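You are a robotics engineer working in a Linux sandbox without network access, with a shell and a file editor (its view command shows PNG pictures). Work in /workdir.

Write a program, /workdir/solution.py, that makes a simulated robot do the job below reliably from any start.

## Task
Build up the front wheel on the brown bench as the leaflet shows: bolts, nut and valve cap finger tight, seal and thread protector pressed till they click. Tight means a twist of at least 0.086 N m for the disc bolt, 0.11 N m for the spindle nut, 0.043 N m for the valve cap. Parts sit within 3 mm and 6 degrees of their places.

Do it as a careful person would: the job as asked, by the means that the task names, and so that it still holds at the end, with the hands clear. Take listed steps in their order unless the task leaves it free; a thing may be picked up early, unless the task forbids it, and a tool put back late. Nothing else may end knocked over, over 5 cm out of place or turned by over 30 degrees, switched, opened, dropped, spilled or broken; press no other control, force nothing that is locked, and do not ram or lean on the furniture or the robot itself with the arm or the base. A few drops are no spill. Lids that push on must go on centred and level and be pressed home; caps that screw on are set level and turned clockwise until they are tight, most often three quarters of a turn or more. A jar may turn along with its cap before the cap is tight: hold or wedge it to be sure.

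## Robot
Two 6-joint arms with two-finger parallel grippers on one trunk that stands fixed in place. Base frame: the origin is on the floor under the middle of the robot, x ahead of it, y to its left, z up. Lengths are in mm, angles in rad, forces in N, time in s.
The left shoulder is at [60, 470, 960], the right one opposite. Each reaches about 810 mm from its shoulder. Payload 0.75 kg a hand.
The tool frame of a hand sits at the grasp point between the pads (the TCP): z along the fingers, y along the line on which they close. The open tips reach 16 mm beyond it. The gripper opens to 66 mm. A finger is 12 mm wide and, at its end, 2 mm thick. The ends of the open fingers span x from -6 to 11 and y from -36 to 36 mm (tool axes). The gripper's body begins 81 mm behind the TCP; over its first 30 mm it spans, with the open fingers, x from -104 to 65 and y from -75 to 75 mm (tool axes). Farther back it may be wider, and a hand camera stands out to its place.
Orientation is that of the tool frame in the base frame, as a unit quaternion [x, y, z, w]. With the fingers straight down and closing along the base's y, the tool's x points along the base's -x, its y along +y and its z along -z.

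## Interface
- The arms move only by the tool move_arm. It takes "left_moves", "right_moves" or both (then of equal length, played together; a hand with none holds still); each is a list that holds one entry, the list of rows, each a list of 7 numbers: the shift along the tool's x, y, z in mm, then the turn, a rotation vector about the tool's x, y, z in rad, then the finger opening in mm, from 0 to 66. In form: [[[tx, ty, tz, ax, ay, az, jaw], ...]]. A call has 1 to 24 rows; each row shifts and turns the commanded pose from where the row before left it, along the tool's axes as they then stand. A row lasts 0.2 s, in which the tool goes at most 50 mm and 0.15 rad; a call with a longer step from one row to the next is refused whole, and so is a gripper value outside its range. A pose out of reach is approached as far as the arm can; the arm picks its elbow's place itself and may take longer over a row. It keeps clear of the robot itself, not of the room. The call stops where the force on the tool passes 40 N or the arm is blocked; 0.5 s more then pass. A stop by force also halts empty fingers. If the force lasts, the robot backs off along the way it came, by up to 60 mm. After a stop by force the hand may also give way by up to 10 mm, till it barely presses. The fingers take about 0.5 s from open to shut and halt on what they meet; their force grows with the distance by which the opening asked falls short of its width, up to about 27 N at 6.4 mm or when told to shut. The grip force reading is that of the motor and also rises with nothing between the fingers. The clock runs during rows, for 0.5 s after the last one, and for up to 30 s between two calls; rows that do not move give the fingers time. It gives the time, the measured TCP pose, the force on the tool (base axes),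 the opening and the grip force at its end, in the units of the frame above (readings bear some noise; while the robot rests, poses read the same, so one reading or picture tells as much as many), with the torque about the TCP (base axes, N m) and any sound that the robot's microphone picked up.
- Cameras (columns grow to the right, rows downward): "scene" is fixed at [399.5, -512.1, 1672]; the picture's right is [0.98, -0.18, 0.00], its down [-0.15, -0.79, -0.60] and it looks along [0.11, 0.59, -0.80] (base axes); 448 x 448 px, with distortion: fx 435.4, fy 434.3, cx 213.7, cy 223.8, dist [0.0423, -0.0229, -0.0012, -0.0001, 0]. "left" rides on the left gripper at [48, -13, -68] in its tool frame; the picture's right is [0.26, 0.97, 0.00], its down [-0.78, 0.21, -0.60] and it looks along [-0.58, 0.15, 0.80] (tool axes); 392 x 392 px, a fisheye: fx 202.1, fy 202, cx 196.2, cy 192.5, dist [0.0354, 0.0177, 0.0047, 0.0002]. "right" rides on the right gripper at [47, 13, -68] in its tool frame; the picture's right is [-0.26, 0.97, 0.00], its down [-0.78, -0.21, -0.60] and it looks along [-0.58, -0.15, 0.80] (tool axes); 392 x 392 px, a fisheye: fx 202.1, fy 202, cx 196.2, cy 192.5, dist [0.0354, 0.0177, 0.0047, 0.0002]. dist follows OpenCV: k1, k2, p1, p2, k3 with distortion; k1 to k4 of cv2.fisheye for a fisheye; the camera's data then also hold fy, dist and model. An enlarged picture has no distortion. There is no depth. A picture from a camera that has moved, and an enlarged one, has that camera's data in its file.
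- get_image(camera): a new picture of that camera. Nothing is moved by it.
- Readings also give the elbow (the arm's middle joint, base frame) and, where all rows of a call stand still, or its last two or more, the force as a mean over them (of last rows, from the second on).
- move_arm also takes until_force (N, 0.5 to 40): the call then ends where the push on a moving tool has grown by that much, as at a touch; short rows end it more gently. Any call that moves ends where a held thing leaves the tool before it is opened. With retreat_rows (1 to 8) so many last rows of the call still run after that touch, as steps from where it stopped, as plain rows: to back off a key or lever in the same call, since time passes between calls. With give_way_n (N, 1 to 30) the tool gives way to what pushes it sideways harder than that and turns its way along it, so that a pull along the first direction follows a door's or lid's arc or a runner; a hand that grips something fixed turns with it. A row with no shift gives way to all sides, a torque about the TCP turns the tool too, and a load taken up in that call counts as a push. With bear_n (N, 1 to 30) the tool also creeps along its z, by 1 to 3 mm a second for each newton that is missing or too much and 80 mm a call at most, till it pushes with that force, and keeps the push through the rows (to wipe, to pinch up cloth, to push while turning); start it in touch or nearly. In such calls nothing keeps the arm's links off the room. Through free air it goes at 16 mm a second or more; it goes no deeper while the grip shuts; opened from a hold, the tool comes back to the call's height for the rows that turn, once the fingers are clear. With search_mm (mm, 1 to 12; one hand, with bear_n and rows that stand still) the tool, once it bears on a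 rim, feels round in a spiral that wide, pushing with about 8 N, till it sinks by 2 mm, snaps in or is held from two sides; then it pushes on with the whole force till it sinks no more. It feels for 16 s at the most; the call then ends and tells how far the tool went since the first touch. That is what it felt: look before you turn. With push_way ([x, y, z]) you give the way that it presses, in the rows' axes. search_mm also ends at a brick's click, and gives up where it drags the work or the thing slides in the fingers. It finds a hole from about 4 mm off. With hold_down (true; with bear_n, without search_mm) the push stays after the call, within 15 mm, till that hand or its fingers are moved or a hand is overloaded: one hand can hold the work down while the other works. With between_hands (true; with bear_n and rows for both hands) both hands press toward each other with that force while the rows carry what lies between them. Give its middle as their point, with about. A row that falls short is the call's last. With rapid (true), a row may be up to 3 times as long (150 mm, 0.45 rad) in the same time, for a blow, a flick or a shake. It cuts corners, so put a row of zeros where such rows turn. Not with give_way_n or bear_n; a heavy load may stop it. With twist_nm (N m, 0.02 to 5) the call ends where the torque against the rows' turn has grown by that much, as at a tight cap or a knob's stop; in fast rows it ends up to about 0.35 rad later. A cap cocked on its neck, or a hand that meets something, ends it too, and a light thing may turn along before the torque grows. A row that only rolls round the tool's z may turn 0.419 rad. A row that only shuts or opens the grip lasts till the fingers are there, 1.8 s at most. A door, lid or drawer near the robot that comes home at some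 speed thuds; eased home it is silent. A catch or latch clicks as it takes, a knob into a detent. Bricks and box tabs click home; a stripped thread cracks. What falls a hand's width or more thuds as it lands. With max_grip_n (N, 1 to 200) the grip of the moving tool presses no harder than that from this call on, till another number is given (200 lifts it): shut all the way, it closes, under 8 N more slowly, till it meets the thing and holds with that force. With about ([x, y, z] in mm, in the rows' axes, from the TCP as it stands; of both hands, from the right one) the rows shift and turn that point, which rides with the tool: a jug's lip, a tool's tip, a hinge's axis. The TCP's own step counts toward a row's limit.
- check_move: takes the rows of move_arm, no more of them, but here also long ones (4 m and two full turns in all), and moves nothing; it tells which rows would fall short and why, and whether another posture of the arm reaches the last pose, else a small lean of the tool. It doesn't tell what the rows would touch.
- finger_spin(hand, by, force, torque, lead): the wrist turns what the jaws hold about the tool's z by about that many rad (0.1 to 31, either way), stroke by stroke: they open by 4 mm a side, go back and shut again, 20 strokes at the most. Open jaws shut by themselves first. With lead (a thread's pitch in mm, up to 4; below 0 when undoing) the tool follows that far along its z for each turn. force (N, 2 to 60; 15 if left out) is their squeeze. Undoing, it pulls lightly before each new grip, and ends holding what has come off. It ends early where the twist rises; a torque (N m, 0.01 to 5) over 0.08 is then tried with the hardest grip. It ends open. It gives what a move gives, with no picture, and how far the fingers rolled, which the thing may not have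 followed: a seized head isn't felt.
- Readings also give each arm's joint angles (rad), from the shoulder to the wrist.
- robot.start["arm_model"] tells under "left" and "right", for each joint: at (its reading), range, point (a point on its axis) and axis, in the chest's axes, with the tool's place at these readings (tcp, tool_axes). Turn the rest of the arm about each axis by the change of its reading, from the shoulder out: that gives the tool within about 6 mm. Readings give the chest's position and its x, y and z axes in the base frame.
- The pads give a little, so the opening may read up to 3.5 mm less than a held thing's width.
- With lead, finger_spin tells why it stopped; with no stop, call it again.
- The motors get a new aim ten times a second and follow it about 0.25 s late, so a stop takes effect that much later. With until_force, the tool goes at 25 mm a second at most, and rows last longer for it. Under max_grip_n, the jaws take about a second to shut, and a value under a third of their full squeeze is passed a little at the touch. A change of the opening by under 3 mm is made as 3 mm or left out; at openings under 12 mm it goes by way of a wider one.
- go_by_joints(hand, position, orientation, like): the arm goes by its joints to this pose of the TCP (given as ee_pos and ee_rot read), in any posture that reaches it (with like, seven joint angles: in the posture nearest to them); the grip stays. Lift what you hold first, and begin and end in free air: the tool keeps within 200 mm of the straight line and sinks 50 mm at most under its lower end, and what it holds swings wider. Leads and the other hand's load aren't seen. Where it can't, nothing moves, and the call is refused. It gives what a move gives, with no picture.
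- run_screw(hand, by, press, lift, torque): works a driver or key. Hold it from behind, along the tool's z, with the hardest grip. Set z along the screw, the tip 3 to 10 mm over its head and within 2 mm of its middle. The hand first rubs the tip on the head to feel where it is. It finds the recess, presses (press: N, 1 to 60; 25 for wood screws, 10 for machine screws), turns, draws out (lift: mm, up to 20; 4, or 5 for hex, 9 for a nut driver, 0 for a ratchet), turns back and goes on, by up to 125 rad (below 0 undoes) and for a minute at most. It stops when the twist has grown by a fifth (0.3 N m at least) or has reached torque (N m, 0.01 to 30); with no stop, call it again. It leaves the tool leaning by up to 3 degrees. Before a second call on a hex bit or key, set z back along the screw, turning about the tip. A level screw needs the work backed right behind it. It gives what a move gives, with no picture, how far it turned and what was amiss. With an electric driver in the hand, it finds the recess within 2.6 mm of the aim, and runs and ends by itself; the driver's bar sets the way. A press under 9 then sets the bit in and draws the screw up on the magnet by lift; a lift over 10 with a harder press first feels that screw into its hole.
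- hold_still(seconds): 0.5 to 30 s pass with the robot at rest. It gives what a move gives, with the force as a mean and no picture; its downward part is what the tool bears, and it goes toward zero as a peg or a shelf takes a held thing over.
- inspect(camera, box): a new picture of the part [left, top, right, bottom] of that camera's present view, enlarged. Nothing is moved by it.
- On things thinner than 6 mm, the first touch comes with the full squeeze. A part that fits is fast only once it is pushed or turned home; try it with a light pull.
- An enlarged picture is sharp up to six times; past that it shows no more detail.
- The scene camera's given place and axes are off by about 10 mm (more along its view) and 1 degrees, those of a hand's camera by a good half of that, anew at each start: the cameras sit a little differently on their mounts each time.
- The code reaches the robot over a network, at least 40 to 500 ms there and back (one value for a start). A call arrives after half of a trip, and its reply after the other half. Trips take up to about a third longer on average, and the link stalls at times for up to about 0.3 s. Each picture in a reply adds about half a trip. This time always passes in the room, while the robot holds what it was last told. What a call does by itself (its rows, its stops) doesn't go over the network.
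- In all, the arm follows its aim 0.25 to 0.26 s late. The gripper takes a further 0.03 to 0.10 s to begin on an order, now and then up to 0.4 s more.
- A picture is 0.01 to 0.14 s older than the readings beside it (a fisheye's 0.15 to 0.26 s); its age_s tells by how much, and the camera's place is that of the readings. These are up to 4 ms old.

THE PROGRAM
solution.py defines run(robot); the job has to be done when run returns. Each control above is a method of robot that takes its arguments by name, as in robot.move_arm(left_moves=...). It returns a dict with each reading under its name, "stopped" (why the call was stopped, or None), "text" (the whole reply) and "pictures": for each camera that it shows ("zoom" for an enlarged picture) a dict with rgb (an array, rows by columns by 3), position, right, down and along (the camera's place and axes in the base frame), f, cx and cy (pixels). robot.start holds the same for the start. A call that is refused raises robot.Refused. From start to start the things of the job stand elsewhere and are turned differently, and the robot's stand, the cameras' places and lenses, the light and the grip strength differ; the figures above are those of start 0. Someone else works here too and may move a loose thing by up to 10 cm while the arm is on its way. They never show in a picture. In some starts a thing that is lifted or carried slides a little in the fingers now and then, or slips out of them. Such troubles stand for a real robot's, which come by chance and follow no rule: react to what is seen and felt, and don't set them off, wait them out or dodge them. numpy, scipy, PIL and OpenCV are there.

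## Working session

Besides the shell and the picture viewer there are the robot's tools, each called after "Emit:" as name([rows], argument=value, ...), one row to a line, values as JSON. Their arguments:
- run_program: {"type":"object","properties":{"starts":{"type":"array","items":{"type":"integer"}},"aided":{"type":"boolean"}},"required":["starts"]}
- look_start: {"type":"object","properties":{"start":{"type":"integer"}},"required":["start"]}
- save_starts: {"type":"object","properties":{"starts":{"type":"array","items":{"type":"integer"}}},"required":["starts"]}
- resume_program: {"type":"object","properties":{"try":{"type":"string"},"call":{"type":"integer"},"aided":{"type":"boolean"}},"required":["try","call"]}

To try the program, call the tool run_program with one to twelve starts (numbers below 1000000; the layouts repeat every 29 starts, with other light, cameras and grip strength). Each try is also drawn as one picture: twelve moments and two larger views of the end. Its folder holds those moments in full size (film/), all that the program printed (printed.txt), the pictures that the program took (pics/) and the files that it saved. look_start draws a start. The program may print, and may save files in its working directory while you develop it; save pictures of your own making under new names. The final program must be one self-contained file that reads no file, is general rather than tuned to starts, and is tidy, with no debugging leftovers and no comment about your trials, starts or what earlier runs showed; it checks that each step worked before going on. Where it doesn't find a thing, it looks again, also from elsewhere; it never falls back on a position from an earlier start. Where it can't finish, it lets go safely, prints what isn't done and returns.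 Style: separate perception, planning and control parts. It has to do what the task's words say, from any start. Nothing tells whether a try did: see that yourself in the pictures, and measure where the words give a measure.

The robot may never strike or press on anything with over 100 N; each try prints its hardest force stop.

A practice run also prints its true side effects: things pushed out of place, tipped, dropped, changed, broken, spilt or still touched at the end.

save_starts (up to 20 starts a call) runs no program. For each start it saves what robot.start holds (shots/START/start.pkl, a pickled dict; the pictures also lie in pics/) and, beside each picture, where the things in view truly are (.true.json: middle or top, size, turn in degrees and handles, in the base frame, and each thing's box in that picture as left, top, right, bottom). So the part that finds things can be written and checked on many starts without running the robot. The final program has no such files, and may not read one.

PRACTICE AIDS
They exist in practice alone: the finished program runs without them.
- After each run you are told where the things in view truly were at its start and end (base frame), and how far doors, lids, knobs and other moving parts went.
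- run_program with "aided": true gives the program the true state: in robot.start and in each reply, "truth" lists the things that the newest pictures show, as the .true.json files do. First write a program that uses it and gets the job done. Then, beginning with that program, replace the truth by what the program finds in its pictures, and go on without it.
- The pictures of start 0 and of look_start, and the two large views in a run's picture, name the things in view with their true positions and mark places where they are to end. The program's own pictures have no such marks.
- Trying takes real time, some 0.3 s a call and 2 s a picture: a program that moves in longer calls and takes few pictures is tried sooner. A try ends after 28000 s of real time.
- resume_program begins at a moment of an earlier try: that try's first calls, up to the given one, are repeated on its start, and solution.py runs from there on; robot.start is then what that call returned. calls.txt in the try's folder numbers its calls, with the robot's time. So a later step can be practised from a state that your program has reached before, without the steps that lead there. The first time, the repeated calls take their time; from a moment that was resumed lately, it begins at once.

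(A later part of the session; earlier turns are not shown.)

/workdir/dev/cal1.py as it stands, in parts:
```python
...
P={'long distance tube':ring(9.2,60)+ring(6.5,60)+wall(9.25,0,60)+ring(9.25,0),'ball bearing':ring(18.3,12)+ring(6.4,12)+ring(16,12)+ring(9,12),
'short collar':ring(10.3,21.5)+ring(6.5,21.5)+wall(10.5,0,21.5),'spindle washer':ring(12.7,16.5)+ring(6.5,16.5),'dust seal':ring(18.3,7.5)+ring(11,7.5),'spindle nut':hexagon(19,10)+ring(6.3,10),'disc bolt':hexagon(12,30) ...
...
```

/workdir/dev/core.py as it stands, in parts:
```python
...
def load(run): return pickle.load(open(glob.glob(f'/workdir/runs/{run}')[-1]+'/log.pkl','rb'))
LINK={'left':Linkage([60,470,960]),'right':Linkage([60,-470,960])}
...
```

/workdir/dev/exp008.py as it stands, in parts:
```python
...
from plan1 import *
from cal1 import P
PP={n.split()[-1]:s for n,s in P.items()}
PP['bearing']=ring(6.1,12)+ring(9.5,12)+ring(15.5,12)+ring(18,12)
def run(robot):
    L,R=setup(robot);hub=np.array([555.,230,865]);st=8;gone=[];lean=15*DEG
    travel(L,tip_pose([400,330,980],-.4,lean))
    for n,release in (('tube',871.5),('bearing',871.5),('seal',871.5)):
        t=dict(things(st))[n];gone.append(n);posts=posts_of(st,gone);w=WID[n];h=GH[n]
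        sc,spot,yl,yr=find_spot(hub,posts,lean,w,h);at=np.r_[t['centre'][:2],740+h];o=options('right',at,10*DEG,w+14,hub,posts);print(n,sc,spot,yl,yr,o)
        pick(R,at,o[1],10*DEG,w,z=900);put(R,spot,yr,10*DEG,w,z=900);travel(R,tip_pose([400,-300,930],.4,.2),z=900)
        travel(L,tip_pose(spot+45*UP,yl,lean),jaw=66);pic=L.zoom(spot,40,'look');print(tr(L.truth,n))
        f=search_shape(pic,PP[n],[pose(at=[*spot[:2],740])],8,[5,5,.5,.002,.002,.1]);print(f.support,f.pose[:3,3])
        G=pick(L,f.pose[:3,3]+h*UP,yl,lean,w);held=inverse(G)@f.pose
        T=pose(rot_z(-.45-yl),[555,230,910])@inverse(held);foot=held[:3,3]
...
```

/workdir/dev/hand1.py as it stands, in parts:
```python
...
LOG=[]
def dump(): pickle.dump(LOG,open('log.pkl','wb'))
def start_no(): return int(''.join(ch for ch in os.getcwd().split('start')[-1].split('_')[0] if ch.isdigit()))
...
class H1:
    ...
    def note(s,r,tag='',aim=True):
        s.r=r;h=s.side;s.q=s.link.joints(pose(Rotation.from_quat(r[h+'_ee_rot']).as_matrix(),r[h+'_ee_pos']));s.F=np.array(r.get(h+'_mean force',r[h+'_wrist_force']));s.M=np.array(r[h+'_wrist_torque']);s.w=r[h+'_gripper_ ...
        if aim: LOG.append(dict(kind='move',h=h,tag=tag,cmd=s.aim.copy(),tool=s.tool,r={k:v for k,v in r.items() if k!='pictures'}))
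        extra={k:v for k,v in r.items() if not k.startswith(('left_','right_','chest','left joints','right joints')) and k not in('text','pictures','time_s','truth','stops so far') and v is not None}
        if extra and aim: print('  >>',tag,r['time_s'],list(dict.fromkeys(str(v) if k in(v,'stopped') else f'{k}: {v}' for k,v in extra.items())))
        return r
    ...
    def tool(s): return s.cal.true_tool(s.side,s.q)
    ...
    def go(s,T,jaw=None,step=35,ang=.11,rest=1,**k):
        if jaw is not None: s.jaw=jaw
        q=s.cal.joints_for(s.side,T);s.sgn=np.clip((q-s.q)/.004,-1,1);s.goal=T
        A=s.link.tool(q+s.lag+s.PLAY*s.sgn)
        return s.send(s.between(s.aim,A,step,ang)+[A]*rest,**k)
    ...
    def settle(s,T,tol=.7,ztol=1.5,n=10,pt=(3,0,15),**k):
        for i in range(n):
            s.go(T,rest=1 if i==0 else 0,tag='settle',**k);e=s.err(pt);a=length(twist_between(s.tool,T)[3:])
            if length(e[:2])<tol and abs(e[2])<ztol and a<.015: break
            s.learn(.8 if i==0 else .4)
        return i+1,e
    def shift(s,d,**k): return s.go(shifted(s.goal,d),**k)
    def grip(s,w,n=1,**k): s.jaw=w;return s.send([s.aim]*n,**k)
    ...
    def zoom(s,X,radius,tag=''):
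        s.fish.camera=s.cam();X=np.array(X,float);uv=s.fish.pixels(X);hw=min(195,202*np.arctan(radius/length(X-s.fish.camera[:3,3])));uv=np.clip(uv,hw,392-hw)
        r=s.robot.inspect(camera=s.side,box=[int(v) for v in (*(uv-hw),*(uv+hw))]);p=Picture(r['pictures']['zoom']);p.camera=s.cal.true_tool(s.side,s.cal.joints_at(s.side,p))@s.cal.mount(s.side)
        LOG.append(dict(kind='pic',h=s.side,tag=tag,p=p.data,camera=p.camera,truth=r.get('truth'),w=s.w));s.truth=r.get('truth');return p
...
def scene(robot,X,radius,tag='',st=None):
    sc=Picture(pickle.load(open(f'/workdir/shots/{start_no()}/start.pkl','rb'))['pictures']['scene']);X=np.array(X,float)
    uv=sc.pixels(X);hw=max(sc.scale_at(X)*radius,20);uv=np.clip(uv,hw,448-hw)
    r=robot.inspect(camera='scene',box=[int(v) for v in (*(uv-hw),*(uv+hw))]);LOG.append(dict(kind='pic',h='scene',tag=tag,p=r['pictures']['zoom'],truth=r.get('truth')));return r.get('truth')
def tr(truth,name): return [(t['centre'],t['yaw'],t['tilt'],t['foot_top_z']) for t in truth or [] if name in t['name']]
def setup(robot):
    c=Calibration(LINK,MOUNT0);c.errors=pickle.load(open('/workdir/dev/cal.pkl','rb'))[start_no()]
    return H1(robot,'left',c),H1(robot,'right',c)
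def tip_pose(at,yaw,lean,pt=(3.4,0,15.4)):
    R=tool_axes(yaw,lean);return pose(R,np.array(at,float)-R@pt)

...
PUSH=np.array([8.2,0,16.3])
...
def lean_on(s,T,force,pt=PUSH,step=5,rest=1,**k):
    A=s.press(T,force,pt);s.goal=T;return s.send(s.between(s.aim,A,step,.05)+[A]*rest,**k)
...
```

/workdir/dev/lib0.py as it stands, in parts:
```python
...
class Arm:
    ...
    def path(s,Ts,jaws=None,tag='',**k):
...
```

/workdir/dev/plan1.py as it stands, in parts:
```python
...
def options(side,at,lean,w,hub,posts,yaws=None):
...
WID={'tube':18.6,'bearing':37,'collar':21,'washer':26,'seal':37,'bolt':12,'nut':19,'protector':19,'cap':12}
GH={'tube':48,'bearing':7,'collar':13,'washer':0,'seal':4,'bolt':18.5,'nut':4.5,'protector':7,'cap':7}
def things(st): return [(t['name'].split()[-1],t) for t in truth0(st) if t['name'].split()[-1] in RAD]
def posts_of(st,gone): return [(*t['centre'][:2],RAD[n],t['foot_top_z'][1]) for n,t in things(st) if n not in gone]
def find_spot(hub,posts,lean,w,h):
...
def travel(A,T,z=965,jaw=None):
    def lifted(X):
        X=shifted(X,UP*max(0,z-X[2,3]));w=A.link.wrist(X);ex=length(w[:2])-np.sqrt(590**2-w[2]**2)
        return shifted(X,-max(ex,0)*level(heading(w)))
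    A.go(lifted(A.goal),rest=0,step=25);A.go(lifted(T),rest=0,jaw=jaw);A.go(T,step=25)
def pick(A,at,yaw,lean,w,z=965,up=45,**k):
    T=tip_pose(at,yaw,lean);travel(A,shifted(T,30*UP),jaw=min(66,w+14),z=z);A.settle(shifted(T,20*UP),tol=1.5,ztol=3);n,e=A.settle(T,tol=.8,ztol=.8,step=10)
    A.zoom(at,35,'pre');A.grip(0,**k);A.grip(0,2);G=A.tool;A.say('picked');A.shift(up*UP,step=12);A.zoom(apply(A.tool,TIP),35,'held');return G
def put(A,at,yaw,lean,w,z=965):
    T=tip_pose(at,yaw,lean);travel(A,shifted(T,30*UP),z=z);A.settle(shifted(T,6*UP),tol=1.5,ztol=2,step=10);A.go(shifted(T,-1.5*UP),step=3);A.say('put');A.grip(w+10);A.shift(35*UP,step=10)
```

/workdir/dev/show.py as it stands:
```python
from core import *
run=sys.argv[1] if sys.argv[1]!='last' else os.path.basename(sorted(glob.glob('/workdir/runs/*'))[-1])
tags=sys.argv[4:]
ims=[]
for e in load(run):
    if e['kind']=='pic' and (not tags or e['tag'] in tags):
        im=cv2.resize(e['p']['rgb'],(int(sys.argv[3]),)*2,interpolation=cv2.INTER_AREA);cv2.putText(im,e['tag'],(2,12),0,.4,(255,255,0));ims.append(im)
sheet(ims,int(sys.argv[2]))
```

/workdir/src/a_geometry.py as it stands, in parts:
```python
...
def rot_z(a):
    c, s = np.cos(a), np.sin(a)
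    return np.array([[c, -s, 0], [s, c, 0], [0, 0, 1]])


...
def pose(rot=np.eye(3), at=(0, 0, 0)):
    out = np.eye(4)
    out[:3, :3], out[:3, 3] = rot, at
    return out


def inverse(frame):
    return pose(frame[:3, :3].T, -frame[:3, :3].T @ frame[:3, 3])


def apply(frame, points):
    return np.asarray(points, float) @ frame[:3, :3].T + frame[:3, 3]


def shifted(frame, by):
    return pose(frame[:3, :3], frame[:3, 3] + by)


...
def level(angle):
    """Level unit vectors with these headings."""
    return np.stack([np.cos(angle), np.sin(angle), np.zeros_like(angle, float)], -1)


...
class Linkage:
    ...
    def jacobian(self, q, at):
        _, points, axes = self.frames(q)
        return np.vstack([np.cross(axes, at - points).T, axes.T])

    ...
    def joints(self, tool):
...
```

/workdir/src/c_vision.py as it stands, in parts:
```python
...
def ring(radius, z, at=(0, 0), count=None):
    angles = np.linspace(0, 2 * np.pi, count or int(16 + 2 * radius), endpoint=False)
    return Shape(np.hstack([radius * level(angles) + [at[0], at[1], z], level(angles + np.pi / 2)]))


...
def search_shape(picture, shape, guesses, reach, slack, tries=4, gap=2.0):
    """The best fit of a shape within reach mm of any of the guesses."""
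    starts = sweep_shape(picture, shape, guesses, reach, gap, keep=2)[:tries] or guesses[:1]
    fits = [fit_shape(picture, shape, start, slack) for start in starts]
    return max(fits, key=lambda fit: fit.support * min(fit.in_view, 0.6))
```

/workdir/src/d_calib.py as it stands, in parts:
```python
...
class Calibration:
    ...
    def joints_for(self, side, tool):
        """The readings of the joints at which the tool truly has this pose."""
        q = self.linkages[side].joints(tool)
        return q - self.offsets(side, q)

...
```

```bash
cd /workdir/dev && cat > ../solution.py <<'E'
import sys; sys.path.insert(0,'/workdir/dev')
from plan1 import *
def run(robot):
    L,R=setup(robot);rng=np.random.default_rng(0)
    for lean,yaw in ((15,-.45),(45,-.45),(40,.2)):
        at=lambda z:tip_pose(np.array([515,232,z]),yaw,lean*DEG,PUSH)
        L.go(at(935),jaw=14);L.settle(at(867),n=4)
        for k in range(8): L.lean_on(at(875),rng.normal(0,2,3),tag=f'free{lean}',rest=2)
        L.settle(at(867),n=2)
        L.lean_on(at(865),-5*UP)
        for k in range(26):
            f=rng.uniform(6,20)
            if L.lean_on(at(865),-f*UP+rng.uniform(.1,.4)*f*level(rng.uniform(0,6.3)),tag=f'load{lean}',rest=2)['stopped']: break
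        L.go(at(875),step=5)
        for k in range(8): L.lean_on(at(875),rng.normal(0,2,3),tag=f'free{lean}',rest=2)
        L.go(at(935))
    T=at(950)
    for k in range(8):
        A=L.link.tool(L.cal.joints_for('left',shifted(T,[0,0,(k>3)*k*.3])))
        L.aim=A;r=L.note(robot.go_by_joints(hand='left',position=list(A[:3,3]),orientation=list(Rotation.from_matrix(A[:3,:3]).as_quat())),'gbj');print(r['time_s'],((L.link.joints(A)-L.q)*1e3).round(1))
    dump()
E
cat > st2.py <<'E'
from core import *
side='left';lk=LINK[side];rows={}
for e in load(os.path.basename(sorted(glob.glob('/workdir/runs/*'))[-1])):
    if e['kind']!='move' or e['tag'][:4] not in('free','load') or e['r']['stopped']: continue
    r=e['r'];M=pose(Rotation.from_quat(r[side+'_ee_rot']).as_matrix(),r[side+'_ee_pos']);q=lk.joints(M)
    W=np.r_[r.get(side+'_mean force',r[side+'_wrist_force']),r[side+'_wrist_torque']];J=lk.jacobian(q,M[:3,3]);J[:3]/=1000
    rows.setdefault(e['tag'][4:],[]).append((e['tag'][:4],lk.joints(e['cmd'])-q,J,W))
for k,v in rows.items():
    D=np.array([x[1] for x in v])*1e3;W=np.array([x[3] for x in v]);ld=np.array([x[0]=='load' for x in v]);J=v[15][2]
    T3=np.array([-x[2][:3,:3].T@x[3][:3] for x in v])
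    print('lean',k,ld.sum(),'free mean',D[~ld].mean(0),'load mean',D[ld].mean(0)-D[~ld].mean(0),'tau mean',-J.T@(W[ld].mean(0)-W[~ld].mean(0)))
    for j in range(3):
        a=np.polyfit(T3[:,j],D[:,j],1);print('  ',j,a,np.std(D[:,j]-np.polyval(a,T3[:,j])).round(1),np.ptp(T3[:,j]).round(1))
    T=-W@J
    for j in range(3,6):
        a=np.polyfit(D[ld,j],T[ld,j],1);b=np.polyfit(T[ld,j],D[ld,j],1);print('  ',j,(1/a[0]).round(1),b[0].round(1),np.ptp(D[ld,j]).round())
E
```

```text
(no output)
```

Emit:
resume_program(try="015_start8", call=171)

```text
start 8: the program ran to its end; ended at 552 s after 164 calls; force stops 0; side effects: none; picture: runs/017_start8/film.png
truly, at the start (base frame, mm): long distance tube middle [300.0, -269.0, 770.0], turned 74.0 degrees; ball bearing middle [439.0, -153.0, 746.0], turned 160.0 degrees; brake disc middle [373.0, 676.0, 758.0], turned -84.0 degrees; short collar middle [355.0, -80.0, 751.0], turned 10.0 degrees; spindle washer middle [302.0, -63.0, 755.0], turned -100.0 degrees; dust seal middle [308.0, -161.0, 744.0], turned -71.0 degrees; disc bolt middle [287.0, -224.0, 758.0], turned -89.0 degrees; disc bolt middle [327.0, -224.0, 758.0], turned -89.0 degrees; disc bolt middle [367.0, -223.0, 758.0], turned -89.0 degrees; disc bolt middle [407.0, -222.0, 758.0], turned -89.0 degrees; spindle nut middle [360.0, -39.0, 745.0], turned -104.0 degrees; thread protector middle [256.0, 509.0, 748.0], turned -107.0 degrees; valve cap middle [245.0, 95.0, 748.0], turned -94.0 degrees; washer peg middle [302.0, -63.0, 749.0], turned -100.0 degrees; bench wheel middle [555.0, 230.0, 826.0], turned -90.0 degrees; bolt block middle [347.0, -223.0, 750.0], turned -89.0 degrees
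truly, at the end (base frame, mm): ball bearing middle [555.0, 230.0, 874.0], turned -69.0 degrees; brake disc middle [373.0, 676.0, 758.0], turned -84.0 degrees; short collar middle [355.0, -80.0, 751.0], turned 10.0 degrees; spindle washer middle [302.0, -63.0, 755.0], turned -100.0 degrees; dust seal middle [308.0, -161.0, 744.0], turned -71.0 degrees; disc bolt middle [287.0, -224.0, 758.0], turned -89.0 degrees; disc bolt middle [327.0, -224.0, 758.0], turned -89.0 degrees; disc bolt middle [367.0, -223.0, 758.0], turned -89.0 degrees; disc bolt middle [407.0, -222.0, 758.0], turned -89.0 degrees; spindle nut middle [360.0, -39.0, 745.0], turned -104.0 degrees; thread protector middle [256.0, 509.0, 748.0], turned -107.0 degrees; valve cap middle [245.0, 95.0, 748.0], turned -94.0 degrees; bench wheel middle [555.0, 230.0, 826.0], turned -90.0 degrees; red plug middle [426.0, -378.0, 746.0], turned -90.0 degrees; bolt block middle [347.0, -223.0, 750.0], turned -89.0 degrees; red plug middle [426.0, -424.0, 746.0], turned -90.0 degrees
545.6 [ -0.1 -17.8 -17.8   4.8   8.9  -1. ]
546.5 [  0.2 -18.3 -16.    4.4   6.   -1.7]
547.4 [  0.2 -18.3 -16.    4.4   6.   -1.7]
548.4 [  0.2 -18.3 -16.    4.4   6.   -1.7]
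549.3 [ -0.5 -19.5 -14.5   4.6   6.1  -2.5]
550.2 [ -0.5 -19.9 -15.1   4.    6.8  -1.7]
551.1 [  0.2 -20.6 -15.6   2.2   5.5   0.1]
552.0 [  0.2 -21.  -16.1   1.6   6.2   0.9]
```

```bash
cd /workdir/dev && python3 st2.py
```

```text
lean 15 26 free mean [ 0.45  9.45  9.35  0.73 -4.69 -5.03] load mean [ 0.75 45.48 23.03 -1.1   3.64  2.3 ] tau mean [ 0.12 10.82  5.71  0.07  0.26 -0.03]
   0 [14.13  0.56] 2.4 7.8
   1 [ 4.09 13.88] 5.3 18.1
   2 [ 3.28 11.08] 6.5 13.1
   3 19.9 19.4 50.0
   4 12.0 9.6 65.0
   5 102.0 53.9 20.0
lean 45 26 free mean [  -0.91   14.52    6.82  116.79    0.67 -122.92] load mean [  3.87  43.75  27.46 -33.35  20.21  46.18] tau mean [2.08 7.95 4.98 0.08 2.   0.13]
   0 [ 10.05 -10.79] 12.8 8.9
   1 [ 5.53 20.54] 3.2 13.2
   2 [4.95 7.82] 4.2 13.1
   3 -2043.2 -62.4 181.0
   4 11.7 10.9 57.0
   5 1149.8 190.3 187.0
lean 40 26 free mean [ 0.25 17.39  3.66 -0.84  0.32 -4.55] load mean [  2.39  39.43  15.53 -19.56  -0.91   6.9 ] tau mean [ 0.1   9.5   4.74 -1.18 -0.52  0.02]
   0 [15.09 -1.17] 6.8 8.5
   1 [ 4.15 20.93] 3.9 15.7
   2 [3.16 4.12] 4.0 11.5
   3 19.2 16.4 33.0
   4 11.2 9.9 47.0
   5 114.9 58.4 33.0
```

```bash
cd /workdir/dev && sed -i 's/^GIVE=.*/GIVE=np.array([14.5,4.1,3.2,19,11,90])*1e-3/' hand1.py && cat > ../solution.py <<'E'
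import sys; sys.path.insert(0,'/workdir/dev')
from plan1 import *
def run(robot):
    L,R=setup(robot);rng=np.random.default_rng(0)
    def gbj(q):
        A=L.link.tool(q);L.aim=A
        try: L.note(robot.go_by_joints(hand='left',position=list(A[:3,3]),orientation=list(Rotation.from_matrix(A[:3,:3]).as_quat())),'gbj')
        except robot.Refused as e: print('refused',e)
    T=tip_pose(np.array([515,232,872]),-.45,15*DEG,PUSH)
    L.go(shifted(T,60*UP),jaw=14);L.go(shifted(T,10*UP));q0=L.cal.joints_for('left',T)
    sg=np.array([1,-1,1,1,-1,1])
    for k in list(range(0,32,2))+list(range(30,-10,-3)):
        gbj(q0+sg*k*1e-3);print(k,(sg*(L.q-q0)*1e3).round(1))
    print(L.r['text'][-300:])
    for z in (867,865,860): gbj(L.cal.joints_for('left',shifted(T,(z-872)*UP)));print(apply(L.tool,PUSH),L.F)
    dump()
E
```

```text
(no output)
```

Emit:
resume_program(try="015_start8", call=171)

```text
start 8: the program ran to its end; ended at 270 s after 35 calls; force stops 0; side effects: fw wheel is still touched; picture: runs/018_start8/film.png
truly, at the start (base frame, mm): long distance tube middle [300.0, -269.0, 770.0], turned 74.0 degrees; ball bearing middle [439.0, -153.0, 746.0], turned 160.0 degrees; brake disc middle [373.0, 676.0, 758.0], turned -84.0 degrees; short collar middle [355.0, -80.0, 751.0], turned 10.0 degrees; spindle washer middle [302.0, -63.0, 755.0], turned -100.0 degrees; dust seal middle [308.0, -161.0, 744.0], turned -71.0 degrees; disc bolt middle [287.0, -224.0, 758.0], turned -89.0 degrees; disc bolt middle [327.0, -224.0, 758.0], turned -89.0 degrees; disc bolt middle [367.0, -223.0, 758.0], turned -89.0 degrees; disc bolt middle [407.0, -222.0, 758.0], turned -89.0 degrees; spindle nut middle [360.0, -39.0, 745.0], turned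 -104.0 degrees; thread protector middle [256.0, 509.0, 748.0], turned -107.0 degrees; valve cap middle [245.0, 95.0, 748.0], turned -94.0 degrees; washer peg middle [302.0, -63.0, 749.0], turned -100.0 degrees; bench wheel middle [555.0, 230.0, 826.0], turned -90.0 degrees; bolt block middle [347.0, -223.0, 750.0], turned -89.0 degrees
truly, at the end (base frame, mm): ball bearing middle [555.0, 230.0, 874.0], turned -69.0 degrees; brake disc middle [373.0, 676.0, 758.0], turned -84.0 degrees; short collar middle [355.0, -80.0, 751.0], turned 10.0 degrees; spindle washer middle [302.0, -63.0, 755.0], turned -100.0 degrees; dust seal middle [308.0, -161.0, 744.0], turned -71.0 degrees; disc bolt middle [287.0, -224.0, 758.0], turned -89.0 degrees; disc bolt middle [327.0, -224.0, 758.0], turned -89.0 degrees; disc bolt middle [367.0, -223.0, 758.0], turned -89.0 degrees; disc bolt middle [407.0, -222.0, 758.0], turned -89.0 degrees; spindle nut middle [360.0, -39.0, 745.0], turned -104.0 degrees; thread protector middle [256.0, 509.0, 748.0], turned -107.0 degrees; valve cap middle [245.0, 95.0, 748.0], turned -94.0 degrees; bench wheel middle [555.0, 230.0, 826.0], turned -90.0 degrees; red plug middle [426.0, -378.0, 746.0], turned -90.0 degrees; bolt block middle [347.0, -223.0, 750.0], turned -89.0 degrees; red lead middle [329.0, -400.0, 743.0]
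0 [-1.5 -3.6  4.3 -1.6  0.1  3.8]
2 [ 0.7 -5.   5.5 -0.5  0.2  5.5]
4 [ 3.6 -5.   5.6 -1.4  0.2  8.8]
6 [ 3.8 -5.   5.5  0.8 -0.5  9.8]
8 [ 7.7 -5.4  4.6  2.3 -1.3 11.1]
10 [ 8.5 -4.9 16.4  7.3 12.8 13.4]
12 [ 8.5 -4.9 16.4  7.3 12.8 13.4]
14 [ 7.8 -5.2 16.2  9.6 12.6 13.9]
16 [ 8.1 -4.2 18.3 10.  15.6 14. ]
18 [ 8.2 -4.2 18.2  9.7 15.5 16.2]
20 [ 8.3 -4.3 18.1  9.4 15.4 18.5]
22 [ 7.8 -0.6 25.2 16.  25.8 19. ]
24 [ 7.7 -0.3 25.7 16.  26.  18.9]
26 [ 8.6 -0.4 25.7 13.2 26.5 21.3]
28 [ 9.2  0.3 27.2 22.8 27.6 21.2]
30 [21.1  0.2 26.8 27.1 25.8 26.5]
30 [24.4  1.8 29.8 27.2 29.3 25.8]
27 [24.2  2.8 31.9 27.8 32.3 25.3]
24 [24.3  2.6 30.9 27.6 29.6 23.5]
21 [24.4  1.3 27.9 26.5 23.8 23.7]
18 [26.8  2.2 29.7 19.2 26.2 24. ]
15 [22.4  2.9 29.3 13.  16.  22.4]
12 [14.9  3.1 28.7 12.6 15.6 17. ]
9 [10.1  1.7 21.3  8.7  7.  10.2]
6 [ 7.  -1.6 17.   9.1  4.   6.9]
3 [ 5.1 -4.9 13.4  4.1  0.6  5.2]
0 [ 1.8 -4.6 14.8  2.3  2.1  4.8]
-3 [ 0.8 -4.5 15.9  1.3  3.9 -3.6]
-6 [ 0.3 -6.  12.9  1.3  0.4 -6.5]
-9 [  1.8 -12.8   0.8  -6.5 -13.7  -3.2]
]
right_wrist_torque: [-0.05, 0.05, -0.02]
right_gripper_width: 47.0
right_grip_force: 0.2
right_joint angles: [0.456, 0.024, 0.0, 1.962, 0.01, 0.977, 0.04]
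right_elbow: [119.8, -440.9, 1257.8]
chest position: [-0.1, -0.1, 960.0]
chest axes: [[1.0, 0.0, 0.0001], [0.0, 1.0, 0.0], [-0.0001, 0.0, 1.0]]
[512.09 233.31 864.48] [ 1.5 -1.2 11.3]
[512.53 232.97 864.47] [ 1.4 -1.6 12.7]
[512.58 233.02 864.37] [-2.1  2.  17.3]
```

```bash
cd /workdir/dev; cat > ../solution.py <<'E'
import sys; sys.path.insert(0,'/workdir/dev')
from plan1 import *
def run(robot):
    L,R=setup(robot)
    at=lambda z,a=0:tip_pose(np.array([555,230,z]),-.45+a*DEG,15*DEG,PUSH)
    L.go(at(915),jaw=24);print(L.settle(at(884),n=6))
    def rep(tag): print(tag,apply(L.tool,PUSH),L.F[2],L.M[2],L.w,tr(scene(robot,[555,230,875],35,tag),'bearing')[0][0][2:],tr(LOG[-1]['truth'],'bearing')[0][1:3])
    z=lambda:apply(L.tool,PUSH)[2]
    L.go(at(880))
    for f in (4,12,18,24):
        L.lean_on(at(z()),-f*UP);rep(f'f{f}')
    for a in [25,-25]*6:
        if z()<861: break
        L.lean_on(at(z(),a),-18*UP);rep(str(a))
    L.lean_on(at(z()),-2*UP)
    L.go(at(935),step=10);L.grip(66);L.zoom([555,230,870],45,'after');print(tr(L.truth,'bearing'))
    dump()
E
```

```text
(no output)
```

Emit:
resume_program(try="015_start8", call=171, aided=true)

```text
start 8: the program ran to its end; ended at 311 s after 42 calls; force stops 9, the hardest at 44 N; side effects: none; picture: runs/019_start8/film.png
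truly, at the start (base frame, mm): long distance tube middle [300.0, -269.0, 770.0], turned 74.0 degrees; ball bearing middle [439.0, -153.0, 746.0], turned 160.0 degrees; brake disc middle [373.0, 676.0, 758.0], turned -84.0 degrees; short collar middle [355.0, -80.0, 751.0], turned 10.0 degrees; spindle washer middle [302.0, -63.0, 755.0], turned -100.0 degrees; dust seal middle [308.0, -161.0, 744.0], turned -71.0 degrees; disc bolt middle [287.0, -224.0, 758.0], turned -89.0 degrees; disc bolt middle [327.0, -224.0, 758.0], turned -89.0 degrees; disc bolt middle [367.0, -223.0, 758.0], turned -89.0 degrees; disc bolt middle [407.0, -222.0, 758.0], turned -89.0 degrees; spindle nut middle [360.0, -39.0, 745.0], turned -104.0 degrees; thread protector middle [256.0, 509.0, 748.0], turned -107.0 degrees; valve cap middle [245.0, 95.0, 748.0], turned -94.0 degrees; washer peg middle [302.0, -63.0, 749.0], turned -100.0 degrees; bench wheel middle [555.0, 230.0, 826.0], turned -90.0 degrees; bolt block middle [347.0, -223.0, 750.0], turned -89.0 degrees
truly, at the end (base frame, mm): ball bearing middle [555.0, 230.0, 872.0], turned -71.0 degrees; brake disc middle [373.0, 676.0, 758.0], turned -84.0 degrees; short collar middle [355.0, -80.0, 751.0], turned 10.0 degrees; spindle washer middle [302.0, -63.0, 755.0], turned -100.0 degrees; dust seal middle [308.0, -161.0, 744.0], turned -71.0 degrees; disc bolt middle [287.0, -224.0, 758.0], turned -89.0 degrees; disc bolt middle [327.0, -224.0, 758.0], turned -89.0 degrees; disc bolt middle [367.0, -223.0, 758.0], turned -89.0 degrees; disc bolt middle [407.0, -222.0, 758.0], turned -89.0 degrees; spindle nut middle [360.0, -39.0, 745.0], turned -104.0 degrees; thread protector middle [256.0, 509.0, 748.0], turned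 -107.0 degrees; valve cap middle [245.0, 95.0, 748.0], turned -94.0 degrees; bench wheel middle [555.0, 230.0, 826.0], turned -90.0 degrees; red plug middle [426.0, -378.0, 746.0], turned -90.0 degrees; bolt block middle [347.0, -223.0, 750.0], turned -89.0 degrees; leaflet middle [794.0, 230.0, 1033.0], turned -90.0 degrees
0, 2)
f18 [553.81 229.95 877.23] 18.7 -0.03 23.8 [872.0] (-70.0, 5)
f24 [553.9  229.95 877.03] 26.3 -0.05 23.8 [872.0] (-70.0, 5)
25 [549.26 230.65 877.26] 24.3 -0.27 23.2 [872.0] (-69.0, 5)
  >>  258.3 ['stopped in row 19 (left hand): the force on the tool passed its limit at 40 N (the readings are from after the stop); the commanded pose is now the measured one']
-25 [545.74 233.04 877.42] 2.3 -0.05 23.8 [872.0] (-70.0, 6)
  >>  263.3 ['stopped in row 19 (left hand): the force on the tool passed its limit at 40 N (the readings are from after the stop); the commanded pose is now the measured one']
25 [546.73 231.4  877.52] 2.0 -0.03 23.8 [872.0] (-70.0, 5)
  >>  268.0 ['stopped in row 18 (left hand): the force on the tool passed its limit at 40 N (the readings are from after the stop); the commanded pose is now the measured one']
-25 [547.63 231.24 877.68] 3.9 0.01 23.8 [872.0] (-70.0, 6)
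25 [545.21 230.68 876.69] 26.4 -0.34 23.0 [872.0] (-70.0, 5)
  >>  277.1 ['stopped in row 18 (left hand): the force on the tool passed its limit at 43 N (the readings are from after the stop); the commanded pose is now the measured one']
-25 [545.   232.23 877.07] -0.4 0.0 23.8 [872.0] (-71.0, 6)
  >>  281.6 ['stopped in row 17 (left hand): the force on the tool passed its limit at 40 N (the readings are from after the stop); the commanded pose is now the measured one']
25 [544.33 231.04 877.42] 4.0 -0.06 23.8 [872.0] (-70.0, 5)
  >>  286.1 ['stopped in row 18 (left hand): the force on the tool passed its limit at 40 N (the readings are from after the stop); the commanded pose is now the measured one']
-25 [546.07 232.   877.64] 3.6 0.01 23.8 [872.0] (-71.0, 6)
25 [544.61 230.7  877.03] 29.9 -0.35 22.7 [872.0] (-70.0, 5)
  >>  295.2 ['stopped in row 18 (left hand): the force on the tool passed its limit at 44 N (the readings are from after the stop); the commanded pose is now the measured one']
-25 [544.61 232.19 876.89] 1.0 -0.05 23.8 [872.0] (-71.0, 6)
  >>  299.9 ['stopped in row 17 (left hand): the force on the tool passed its limit at 40 N (the readings are from after the stop); the commanded pose is now the measured one']
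25 [545.42 231.08 877.5 ] 2.8 -0.05 23.8 [872.0] (-71.0, 5)
  >>  304.4 ['stopped in row 18 (left hand): the force on the tool passed its limit at 40 N (the readings are from after the stop); the commanded pose is now the measured one']
-25 [546.66 231.21 877.34] 5.2 0.06 23.5 [872.0] (-71.0, 6)
[([555.0, 230.0, 872.0], -71.0, 6, [864.0, 881.0])]
```

```bash
cd /workdir/dev && sed -i "s/if extra and aim: print('  >>',tag,r\['time_s'\],list(dict.fromkeys(str(v) if/if extra and aim: print('  >>',tag,r['time_s'],list(dict.fromkeys(str(v)[:110] if/" hand1.py; cat > ../solution.py <<'E'
import sys; sys.path.insert(0,'/workdir/dev')
from plan1 import *
def run(robot):
    L,R=setup(robot);G=np.array([7,0,14.5])
    at=lambda z,a=0,pt=G:tip_pose(np.array([555,230,z]),-.45+a*DEG,15*DEG,pt)
    L.go(at(915),jaw=46);print(L.settle(at(877),n=8,ztol=.8));L.grip(0,3)
    def rep(tag): print(tag,apply(L.tool,G),L.F[2],L.M[2],L.w,tr(scene(robot,[555,230,875],35,tag),'bearing')[0][0][2:],tr(LOG[-1]['truth'],'bearing')[0][1:3])
    z=lambda pt=G:apply(L.tool,pt)[2]
    for a in [25,-25]*4:
        if z(PUSH)<869.8: break
        L.lean_on(at(z(),a),-10*UP,pt=G);rep(str(a))
    L.lean_on(at(z()),-1*UP);L.grip(46);L.go(at(890));L.grip(24);L.settle(at(873,0,PUSH),n=6);rep('top')
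    for f in (4,12,18,24):
        L.lean_on(at(z(PUSH),0,PUSH),-f*UP);rep(f'f{f}')
    for a in [25,-25]*3:
        if z(PUSH)<861: break
        if L.lean_on(at(z(PUSH),a,PUSH),-14*UP)['stopped']: break
        rep(str(a))
    L.go(at(935),step=10);L.grip(66);L.zoom([555,230,870],45,'after');print(tr(L.truth,'bearing'))
    dump()
E
```

```text
(no output)
```

Emit:
resume_program(try="015_start8", call=171, aided=true)

```text
start 8: the program ran to its end; ended at 308 s after 48 calls; force stops 0; side effects: none; picture: runs/020_start8/film.png
truly, at the start (base frame, mm): long distance tube middle [300.0, -269.0, 770.0], turned 74.0 degrees; ball bearing middle [439.0, -153.0, 746.0], turned 160.0 degrees; brake disc middle [373.0, 676.0, 758.0], turned -84.0 degrees; short collar middle [355.0, -80.0, 751.0], turned 10.0 degrees; spindle washer middle [302.0, -63.0, 755.0], turned -100.0 degrees; dust seal middle [308.0, -161.0, 744.0], turned -71.0 degrees; disc bolt middle [287.0, -224.0, 758.0], turned -89.0 degrees; disc bolt middle [327.0, -224.0, 758.0], turned -89.0 degrees; disc bolt middle [367.0, -223.0, 758.0], turned -89.0 degrees; disc bolt middle [407.0, -222.0, 758.0], turned -89.0 degrees; spindle nut middle [360.0, -39.0, 745.0], turned -104.0 degrees; thread protector middle [256.0, 509.0, 748.0], turned -107.0 degrees; valve cap middle [245.0, 95.0, 748.0], turned -94.0 degrees; washer peg middle [302.0, -63.0, 749.0], turned -100.0 degrees; bench wheel middle [555.0, 230.0, 826.0], turned -90.0 degrees; bolt block middle [347.0, -223.0, 750.0], turned -89.0 degrees
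truly, at the end (base frame, mm): ball bearing middle [555.0, 230.0, 857.0], turned -78.0 degrees; brake disc middle [373.0, 676.0, 758.0], turned -84.0 degrees; short collar middle [355.0, -80.0, 751.0], turned 10.0 degrees; spindle washer middle [302.0, -63.0, 755.0], turned -100.0 degrees; dust seal middle [308.0, -161.0, 744.0], turned -71.0 degrees; disc bolt middle [287.0, -224.0, 758.0], turned -89.0 degrees; disc bolt middle [327.0, -224.0, 758.0], turned -89.0 degrees; disc bolt middle [367.0, -223.0, 758.0], turned -89.0 degrees; disc bolt middle [407.0, -222.0, 758.0], turned -89.0 degrees; spindle nut middle [360.0, -39.0, 745.0], turned -104.0 degrees; thread protector middle [256.0, 509.0, 748.0], turned -107.0 degrees; valve cap middle [245.0, 95.0, 748.0], turned -94.0 degrees; bench wheel middle [555.0, 230.0, 826.0], turned -90.0 degrees; red plug middle [426.0, -378.0, 746.0], turned -90.0 degrees; bolt block middle [347.0, -223.0, 750.0], turned -89.0 degrees; leaflet middle [794.0, 230.0, 1033.0], turned -90.0 degrees
(8, array([ 0.71,  0.1 , -0.92]))
25 [554.78 229.91 873.96] 12.9 -0.19 35.0 [872.0] (-47.0, 2)
-25 [554.62 230.08 871.26] 10.0 0.31 35.0 [870.0] (-93.0, 1)
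top [556.62 228.59 876.86] 7.2 -0.01 23.8 [870.0] (-73.0, 1)
f4 [556.49 228.61 876.86] 9.6 0.0 23.8 [869.0] (-73.0, 1)
f12 [556.03 228.75 875.96] 16.0 -0.08 23.8 [869.0] (-73.0, 3)
f18 [556.06 228.62 875.36] 23.2 0.03 23.8 [868.0] (-73.0, 4)
f24 [556.05 228.62 875.06] 29.4 -0.01 23.8 [868.0] (-73.0, 4)
25 [551.04 230.03 874.06] 21.0 -0.19 23.8 [867.0] (-72.0, 5)
-25 [547.24 232.54 872.51] 25.6 0.32 23.0 [866.0] (-76.0, 4)
25 [546.58 229.52 870.01] 24.2 -0.28 23.5 [864.0] (-74.0, 4)
-25 [549.61 231.32 868.12] 24.0 0.08 23.5 [861.0] (-77.0, 4)
25 [548.4  230.76 865.07] 23.6 -0.26 23.2 [859.0] (-75.0, 4)
-25 [552.93 229.63 863.9 ] 22.2 0.21 23.8 [857.0] (-78.0, 3)
[([555.0, 230.0, 857.0], -78.0, 3, [850.0, 864.0])]
```

```bash
cd /workdir/dev; tail -1 ../runs/020_start8/calls.txt; python3 - <<'E'
s=open('plan1.py').read()
s=s.replace("def pick(A,at,yaw,lean,w,z=965,up=45,**k):","def pick(A,at,yaw,lean,w,z=965,up=45,shut=0,**k):").replace("A.grip(0,**k);A.grip(0,2)","A.grip(shut,**k);A.grip(shut,2)")
s+='''

from cal1 import P
PP={n.split()[-1]:s for n,s in P.items()}
PP['bearing']=ring(6.1,12)+ring(9.5,12)+ring(15.5,12)+ring(18,12)
def fetch(L,R,n,hub,gone,lean,shut=0,h=None):
    st=start_no();t=dict(things(st))[n];posts=posts_of(st,gone+[n]);w=WID[n];h=h or GH[n]
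    sc,spot,yl,yr=find_spot(hub,posts,lean,w,h);at=np.r_[t['centre'][:2],740+h];o=options('right',at,10*DEG,w+14,hub,posts);print(n,sc,spot,yl,yr,o)
    pick(R,at,o[1],10*DEG,w,z=900,shut=shut);put(R,spot,yr,10*DEG,w,z=900);travel(R,tip_pose([400,-300,930],.4,.2),z=900)
    travel(L,tip_pose(spot+45*UP,yl,lean),jaw=66);pic=L.zoom(spot,40,'look');print(tr(L.truth,n))
    f=search_shape(pic,PP[n],[pose(rot_z(a),[*spot[:2],740]) for a in (np.arange(6)*10*DEG if n=='nut' else [0])],8,[5,5,.5,.002,.002,.1]);print(f.support,f.pose[:3,3])
    G=pick(L,f.pose[:3,3]+h*UP,yl,lean,w,shut=shut);return inverse(G)@pose(rot_z(yl),f.pose[:3,3])
'''
open('plan1.py','w').write(s)
E
cat > ../solution.py <<'E'
import sys; sys.path.insert(0,'/workdir/dev')
from plan1 import *
def run(robot):
    L,R=setup(robot);hub=np.array([555.,230,865]);lean=15*DEG
    travel(L,tip_pose([400,330,980],-.4,lean))
    held=fetch(L,R,'seal',hub,['tube','bearing'],lean,shut=33)
    def rep(tag): print(tag,apply(L.tool,PUSH),L.F[2],L.w,tr(scene(robot,[555,230,875],35,tag),'seal'),tr(LOG[-1]['truth'],'bearing'))
    T=pose(rot_z(-.45),[555,230,869])@inverse(held);foot=held[:3,3]
    travel(L,shifted(T,55*UP),z=945);L.settle(shifted(T,45*UP),tol=2);L.zoom([555,230,915],40,'over');print(L.settle(shifted(T,1.5*UP),pt=foot,tol=.6,ztol=1,n=15,step=8));rep('at')
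    L.grip(44);rep('open');L.shift(60*UP,step=10);L.grip(66);L.zoom([555,230,870],45,'after')
    at=lambda z,a=0,pt=PUSH:tip_pose(np.array([555,230,z]),-.45+a*DEG,15*DEG,pt)
    L.go(at(915),jaw=27);L.settle(at(880),n=6);L.go(at(872))
    for f in (4,8,12,16,20,24,28):
        L.lean_on(at(apply(L.tool,PUSH)[2]),-f*UP);rep(f'f{f}')
    L.go(at(935),step=10);L.grip(66);L.zoom([555,230,870],45,'after');print(tr(L.truth,'seal'))
    dump()
E
```

```text
219 307.6 s inspect
```

Emit:
resume_program(try="020_start8", call=218, aided=true)

```text
start 8: the program ran to its end; ended at 422 s after 90 calls; force stops 0; side effects: none; picture: runs/021_start8/film.png
truly, at the start (base frame, mm): long distance tube middle [300.0, -269.0, 770.0], turned 74.0 degrees; ball bearing middle [439.0, -153.0, 746.0], turned 160.0 degrees; brake disc middle [373.0, 676.0, 758.0], turned -84.0 degrees; short collar middle [355.0, -80.0, 751.0], turned 10.0 degrees; spindle washer middle [302.0, -63.0, 755.0], turned -100.0 degrees; dust seal middle [308.0, -161.0, 744.0], turned -71.0 degrees; disc bolt middle [287.0, -224.0, 758.0], turned -89.0 degrees; disc bolt middle [327.0, -224.0, 758.0], turned -89.0 degrees; disc bolt middle [367.0, -223.0, 758.0], turned -89.0 degrees; disc bolt middle [407.0, -222.0, 758.0], turned -89.0 degrees; spindle nut middle [360.0, -39.0, 745.0], turned -104.0 degrees; thread protector middle [256.0, 509.0, 748.0], turned -107.0 degrees; valve cap middle [245.0, 95.0, 748.0], turned -94.0 degrees; washer peg middle [302.0, -63.0, 749.0], turned -100.0 degrees; bench wheel middle [555.0, 230.0, 826.0], turned -90.0 degrees; bolt block middle [347.0, -223.0, 750.0], turned -89.0 degrees
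truly, at the end (base frame, mm): ball bearing middle [555.0, 230.0, 857.0], turned -78.0 degrees; brake disc middle [373.0, 676.0, 758.0], turned -84.0 degrees; short collar middle [355.0, -80.0, 751.0], turned 10.0 degrees; spindle washer middle [302.0, -63.0, 755.0], turned -100.0 degrees; dust seal middle [294.0, -123.0, 744.0], turned -108.0 degrees; disc bolt middle [287.0, -224.0, 758.0], turned -89.0 degrees; disc bolt middle [327.0, -224.0, 758.0], turned -89.0 degrees; disc bolt middle [367.0, -223.0, 758.0], turned -89.0 degrees; disc bolt middle [407.0, -222.0, 758.0], turned -89.0 degrees; spindle nut middle [360.0, -39.0, 745.0], turned -104.0 degrees; thread protector middle [256.0, 509.0, 748.0], turned -107.0 degrees; valve cap middle [245.0, 95.0, 748.0], turned -94.0 degrees; bench wheel middle [555.0, 230.0, 826.0], turned -90.0 degrees; bolt block middle [347.0, -223.0, 750.0], turned -89.0 degrees; red plug middle [426.0, -378.0, 746.0], turned -90.0 degrees; leaflet middle [794.0, 230.0, 1033.0], turned -90.0 degrees
seal 15.422409641319218 [ 295. -125.  744.] -1.3691769837959147 0.9728272758411219 (np.float64(13.050746327801946), np.float64(1.5926104213227585))
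  >>  326.9 ['stopped in row 1 (right hand): the held thing left the tool; the commanded pose is now the measured one']
picked tip [ 306.93 -159.87  744.59] err [-0. -0.  0.] [0.01 0.01 0.08] F [ 0.06 -0.23  0.53] w 33.0 dq [-0.  0. -0.  0.  0. -2.]
put tip [ 296.34 -124.45  743.83] err [1.34 0.55 1.33] [ 0.19 -0.43 -0.41] F [-7.1 -8.9  6.9] w 33.0 dq [ 0. 15. -6. 10.  1. -4.]
[([295.0, -125.0, 744.0], -109.0, 0, [740.0, 747.0])]
0.7444444444444445 [ 293.2  -125.99  740.53]
  >>  371.9 ['stopped in row 1 (left hand): the held thing left the tool; the commanded pose is now the measured one']
picked tip [ 293.3  -126.57  744.36] err [0. 0. 0.] [0. 0. 0.] F [-1.58  3.25  0.15] w 33.9 dq [ 0.  0. -0. -0. -0.  0.]
  >>  374.9 ['stopped in row 6 (left hand): the held thing left the tool; the commanded pose is now the measured one']
(6, array([ 0.05,  0.54, -0.3 ]))
at [551.64 232.19 871.92] -4.7 32.8 [([294.0, -123.0, 744.0], -108.0, 0, [740.0, 747.0])] [([555.0, 230.0, 857.0], -78.0, 3, [850.0, 864.0])]
open [551.82 231.65 871.9 ] -3.95 44.0 [([294.0, -123.0, 744.0], -108.0, 0, [740.0, 747.0])] [([555.0, 230.0, 857.0], -78.0, 3, [850.0, 864.0])]
f4 [551.38 231.28 862.67] -0.2 26.9 [([294.0, -123.0, 744.0], -108.0, 0, [740.0, 747.0])] [([555.0, 230.0, 857.0], -78.0, 3, [850.0, 864.0])]
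f8 [552.78 230.84 861.92] 14.5 26.9 [([294.0, -123.0, 744.0], -108.0, 0, [740.0, 747.0])] [([555.0, 230.0, 857.0], -78.0, 2, [850.0, 864.0])]
f12 [552.88 230.93 861.74] 23.4 26.9 [([294.0, -123.0, 744.0], -108.0, 0, [740.0, 747.0])] [([555.0, 230.0, 857.0], -78.0, 2, [850.0, 864.0])]
f16 [552.73 230.91 861.73] 24.4 26.9 [([294.0, -123.0, 744.0], -108.0, 0, [740.0, 747.0])] [([555.0, 230.0, 857.0], -78.0, 2, [850.0, 864.0])]
f20 [552.75 231.04 861.74] 25.2 26.9 [([294.0, -123.0, 744.0], -108.0, 0, [740.0, 747.0])] [([555.0, 230.0, 857.0], -78.0, 2, [850.0, 864.0])]
f24 [552.85 230.93 861.54] 31.8 26.9 [([294.0, -123.0, 744.0], -108.0, 0, [740.0, 747.0])] [([555.0, 230.0, 857.0], -78.0, 2, [850.0, 864.0])]
f28 [552.95 231.03 861.54] 34.7 26.9 [([294.0, -123.0, 744.0], -108.0, 0, [740.0, 747.0])] [([555.0, 230.0, 857.0], -78.0, 2, [850.0, 864.0])]
[([294.0, -123.0, 744.0], -108.0, 0, [740.0, 747.0])]
```

```bash
cd /workdir/dev && head -c 1300 ../runs/021_start8/printed.txt; python3 show.py last 8 175 over at open after f4 f12 f28
```

```text
seal 15.422409641319218 [ 295. -125.  744.] -1.3691769837959147 0.9728272758411219 (np.float64(13.050746327801946), np.float64(1.5926104213227585))
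  >>  326.9 ['stopped in row 1 (right hand): the held thing left the tool; the commanded pose is now the measured one']
picked tip [ 306.93 -159.87  744.59] err [-0. -0.  0.] [0.01 0.01 0.08] F [ 0.06 -0.23  0.53] w 33.0 dq [-0.  0. -0.  0.  0. -2.]
put tip [ 296.34 -124.45  743.83] err [1.34 0.55 1.33] [ 0.19 -0.43 -0.41] F [-7.1 -8.9  6.9] w 33.0 dq [ 0. 15. -6. 10.  1. -4.]
[([295.0, -125.0, 744.0], -109.0, 0, [740.0, 747.0])]
0.7444444444444445 [ 293.2  -125.99  740.53]
  >>  371.9 ['stopped in row 1 (left hand): the held thing left the tool; the commanded pose is now the measured one']
picked tip [ 293.3  -126.57  744.36] err [0. 0. 0.] [0. 0. 0.] F [-1.58  3.25  0.15] w 33.9 dq [ 0.  0. -0. -0. -0.  0.]
  >>  374.9 ['stopped in row 6 (left hand): the held thing left the tool; the commanded pose is now the measured one']
(6, array([ 0.05,  0.54, -0.3 ]))
at [551.64 232.19 871.92] -4.7 32.8 [([294.0, -123.0, 744.0], -108.0, 0, [740.0, 747.0])] [([555.0, 230.0, 857.0], -78.0, 3, [850.0, 864.0])]
open [551.82 231.65 871.9 ] -3.95 44.0 [([294.0, -123.0, 744.0], -108.0, 0, [740.0, 747.0])] [([555.0, 230.0, 857.0], -78.0, 3, [850.0, 86
```

View /tmp/m.png

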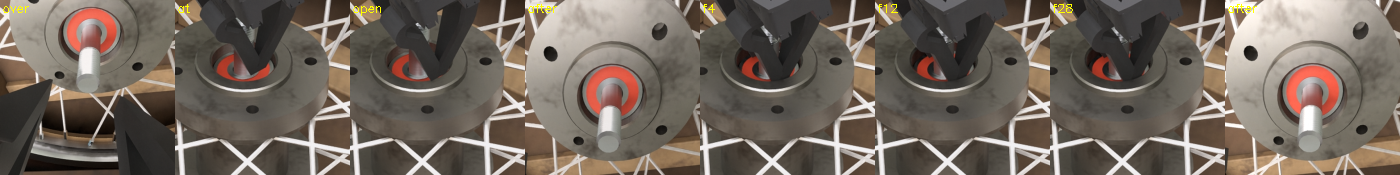

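```bash
cd /workdir/dev && grep -B2 "371.9" ../runs/021_start8/calls.txt; python3 - <<'E'
s=open('../solution.py').read()
s=s.replace("""    travel(L,tip_pose([400,330,980],-.4,lean))
    held=fetch(L,R,'seal',hub,['tube','bearing'],lean,shut=33)
""","""    L.grip(29,3);L.grip(29,2);print(L.w,L.r['left_grip_force']);held=inverse(L.tool)@pose(rot_z(-1.369),[293.2,-126,740]);L.shift(40*UP,step=10);print(L.w,L.r['left_grip_force'])
""")
open('../solution.py','w').write(s)
E
```

```text
260 369.9 s move_arm
261 370.1 s inspect
262 371.9 s move_arm
```

Emit:
resume_program(try="021_start8", call=260, aided=true)

```text
start 8: the program ran to its end; ended at 423 s after 47 calls; force stops 0; side effects: none; picture: runs/022_start8/film.png
truly, at the start (base frame, mm): long distance tube middle [300.0, -269.0, 770.0], turned 74.0 degrees; ball bearing middle [439.0, -153.0, 746.0], turned 160.0 degrees; brake disc middle [373.0, 676.0, 758.0], turned -84.0 degrees; short collar middle [355.0, -80.0, 751.0], turned 10.0 degrees; spindle washer middle [302.0, -63.0, 755.0], turned -100.0 degrees; dust seal middle [308.0, -161.0, 744.0], turned -71.0 degrees; disc bolt middle [287.0, -224.0, 758.0], turned -89.0 degrees; disc bolt middle [327.0, -224.0, 758.0], turned -89.0 degrees; disc bolt middle [367.0, -223.0, 758.0], turned -89.0 degrees; disc bolt middle [407.0, -222.0, 758.0], turned -89.0 degrees; spindle nut middle [360.0, -39.0, 745.0], turned -104.0 degrees; thread protector middle [256.0, 509.0, 748.0], turned -107.0 degrees; valve cap middle [245.0, 95.0, 748.0], turned -94.0 degrees; washer peg middle [302.0, -63.0, 749.0], turned -100.0 degrees; bench wheel middle [555.0, 230.0, 826.0], turned -90.0 degrees; bolt block middle [347.0, -223.0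, 750.0], turned -89.0 degrees
truly, at the end (base frame, mm): ball bearing middle [555.0, 230.0, 856.0], turned -78.0 degrees; brake disc middle [373.0, 676.0, 758.0], turned -84.0 degrees; short collar middle [355.0, -80.0, 751.0], turned 10.0 degrees; spindle washer middle [302.0, -63.0, 755.0], turned -100.0 degrees; dust seal middle [555.0, 230.0, 866.0], turned -56.0 degrees; disc bolt middle [287.0, -224.0, 758.0], turned -89.0 degrees; disc bolt middle [327.0, -224.0, 758.0], turned -89.0 degrees; disc bolt middle [367.0, -223.0, 758.0], turned -89.0 degrees; disc bolt middle [407.0, -222.0, 758.0], turned -89.0 degrees; spindle nut middle [360.0, -39.0, 745.0], turned -104.0 degrees; thread protector middle [256.0, 509.0, 748.0], turned -107.0 degrees; valve cap middle [245.0, 95.0, 748.0], turned -94.0 degrees; bench wheel middle [555.0, 230.0, 826.0], turned -90.0 degrees; bolt block middle [347.0, -223.0, 750.0], turned -89.0 degrees; red plug middle [426.0, -378.0, 746.0], turned -90.0 degrees; leaflet middle [794.0, 230.0, 1033.0], turned -90.0 degrees
  >>  371.9 ['stopped in row 3 (left hand): the held thing left the tool; the commanded pose is now the measured one']
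30.2 8.8
30.2 9.1
(10, array([ 0.46, -0.14,  0.98]))
at [551.73 231.64 873.79] -0.7 35.8 [([555.0, 230.0, 878.0], -56.0, 1, [873.0, 882.0])] [([555.0, 230.0, 857.0], -78.0, 3, [850.0, 864.0])]
open [550.32 231.89 873.48] -0.65 43.7 [([555.0, 230.0, 867.0], -56.0, 0, [864.0, 871.0])] [([555.0, 230.0, 857.0], -78.0, 3, [850.0, 864.0])]
f4 [554.72 230.79 870.51] 6.0 26.9 [([555.0, 230.0, 867.0], -56.0, 0, [863.0, 871.0])] [([555.0, 230.0, 857.0], -78.0, 3, [850.0, 864.0])]
f8 [554.73 230.8  869.93] 12.8 26.9 [([555.0, 230.0, 867.0], -56.0, 1, [863.0, 871.0])] [([555.0, 230.0, 857.0], -78.0, 3, [850.0, 864.0])]
  >>  411.1 ['heard: snap']
f12 [554.96 230.97 869.13] 16.2 26.9 [([555.0, 230.0, 866.0], -56.0, 1, [862.0, 870.0])] [([555.0, 230.0, 856.0], -78.0, 1, [850.0, 863.0])]
f16 [554.95 230.96 869.13] 20.8 26.9 [([555.0, 230.0, 866.0], -56.0, 1, [862.0, 870.0])] [([555.0, 230.0, 856.0], -78.0, 1, [850.0, 863.0])]
f20 [554.95 230.96 869.13] 23.7 26.9 [([555.0, 230.0, 866.0], -56.0, 1, [862.0, 870.0])] [([555.0, 230.0, 856.0], -78.0, 1, [850.0, 863.0])]
f24 [555.07 230.97 869.05] 26.3 26.9 [([555.0, 230.0, 866.0], -56.0, 0, [862.0, 870.0])] [([555.0, 230.0, 856.0], -78.0, 1, [850.0, 863.0])]
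f28 [554.92 230.98 869.04] 31.0 26.9 [([555.0, 230.0, 866.0], -56.0, 0, [862.0, 870.0])] [([555.0, 230.0, 856.0], -78.0, 0, [850.0, 863.0])]
[([555.0, 230.0, 866.0], -56.0, 0, [862.0, 870.0])]
```

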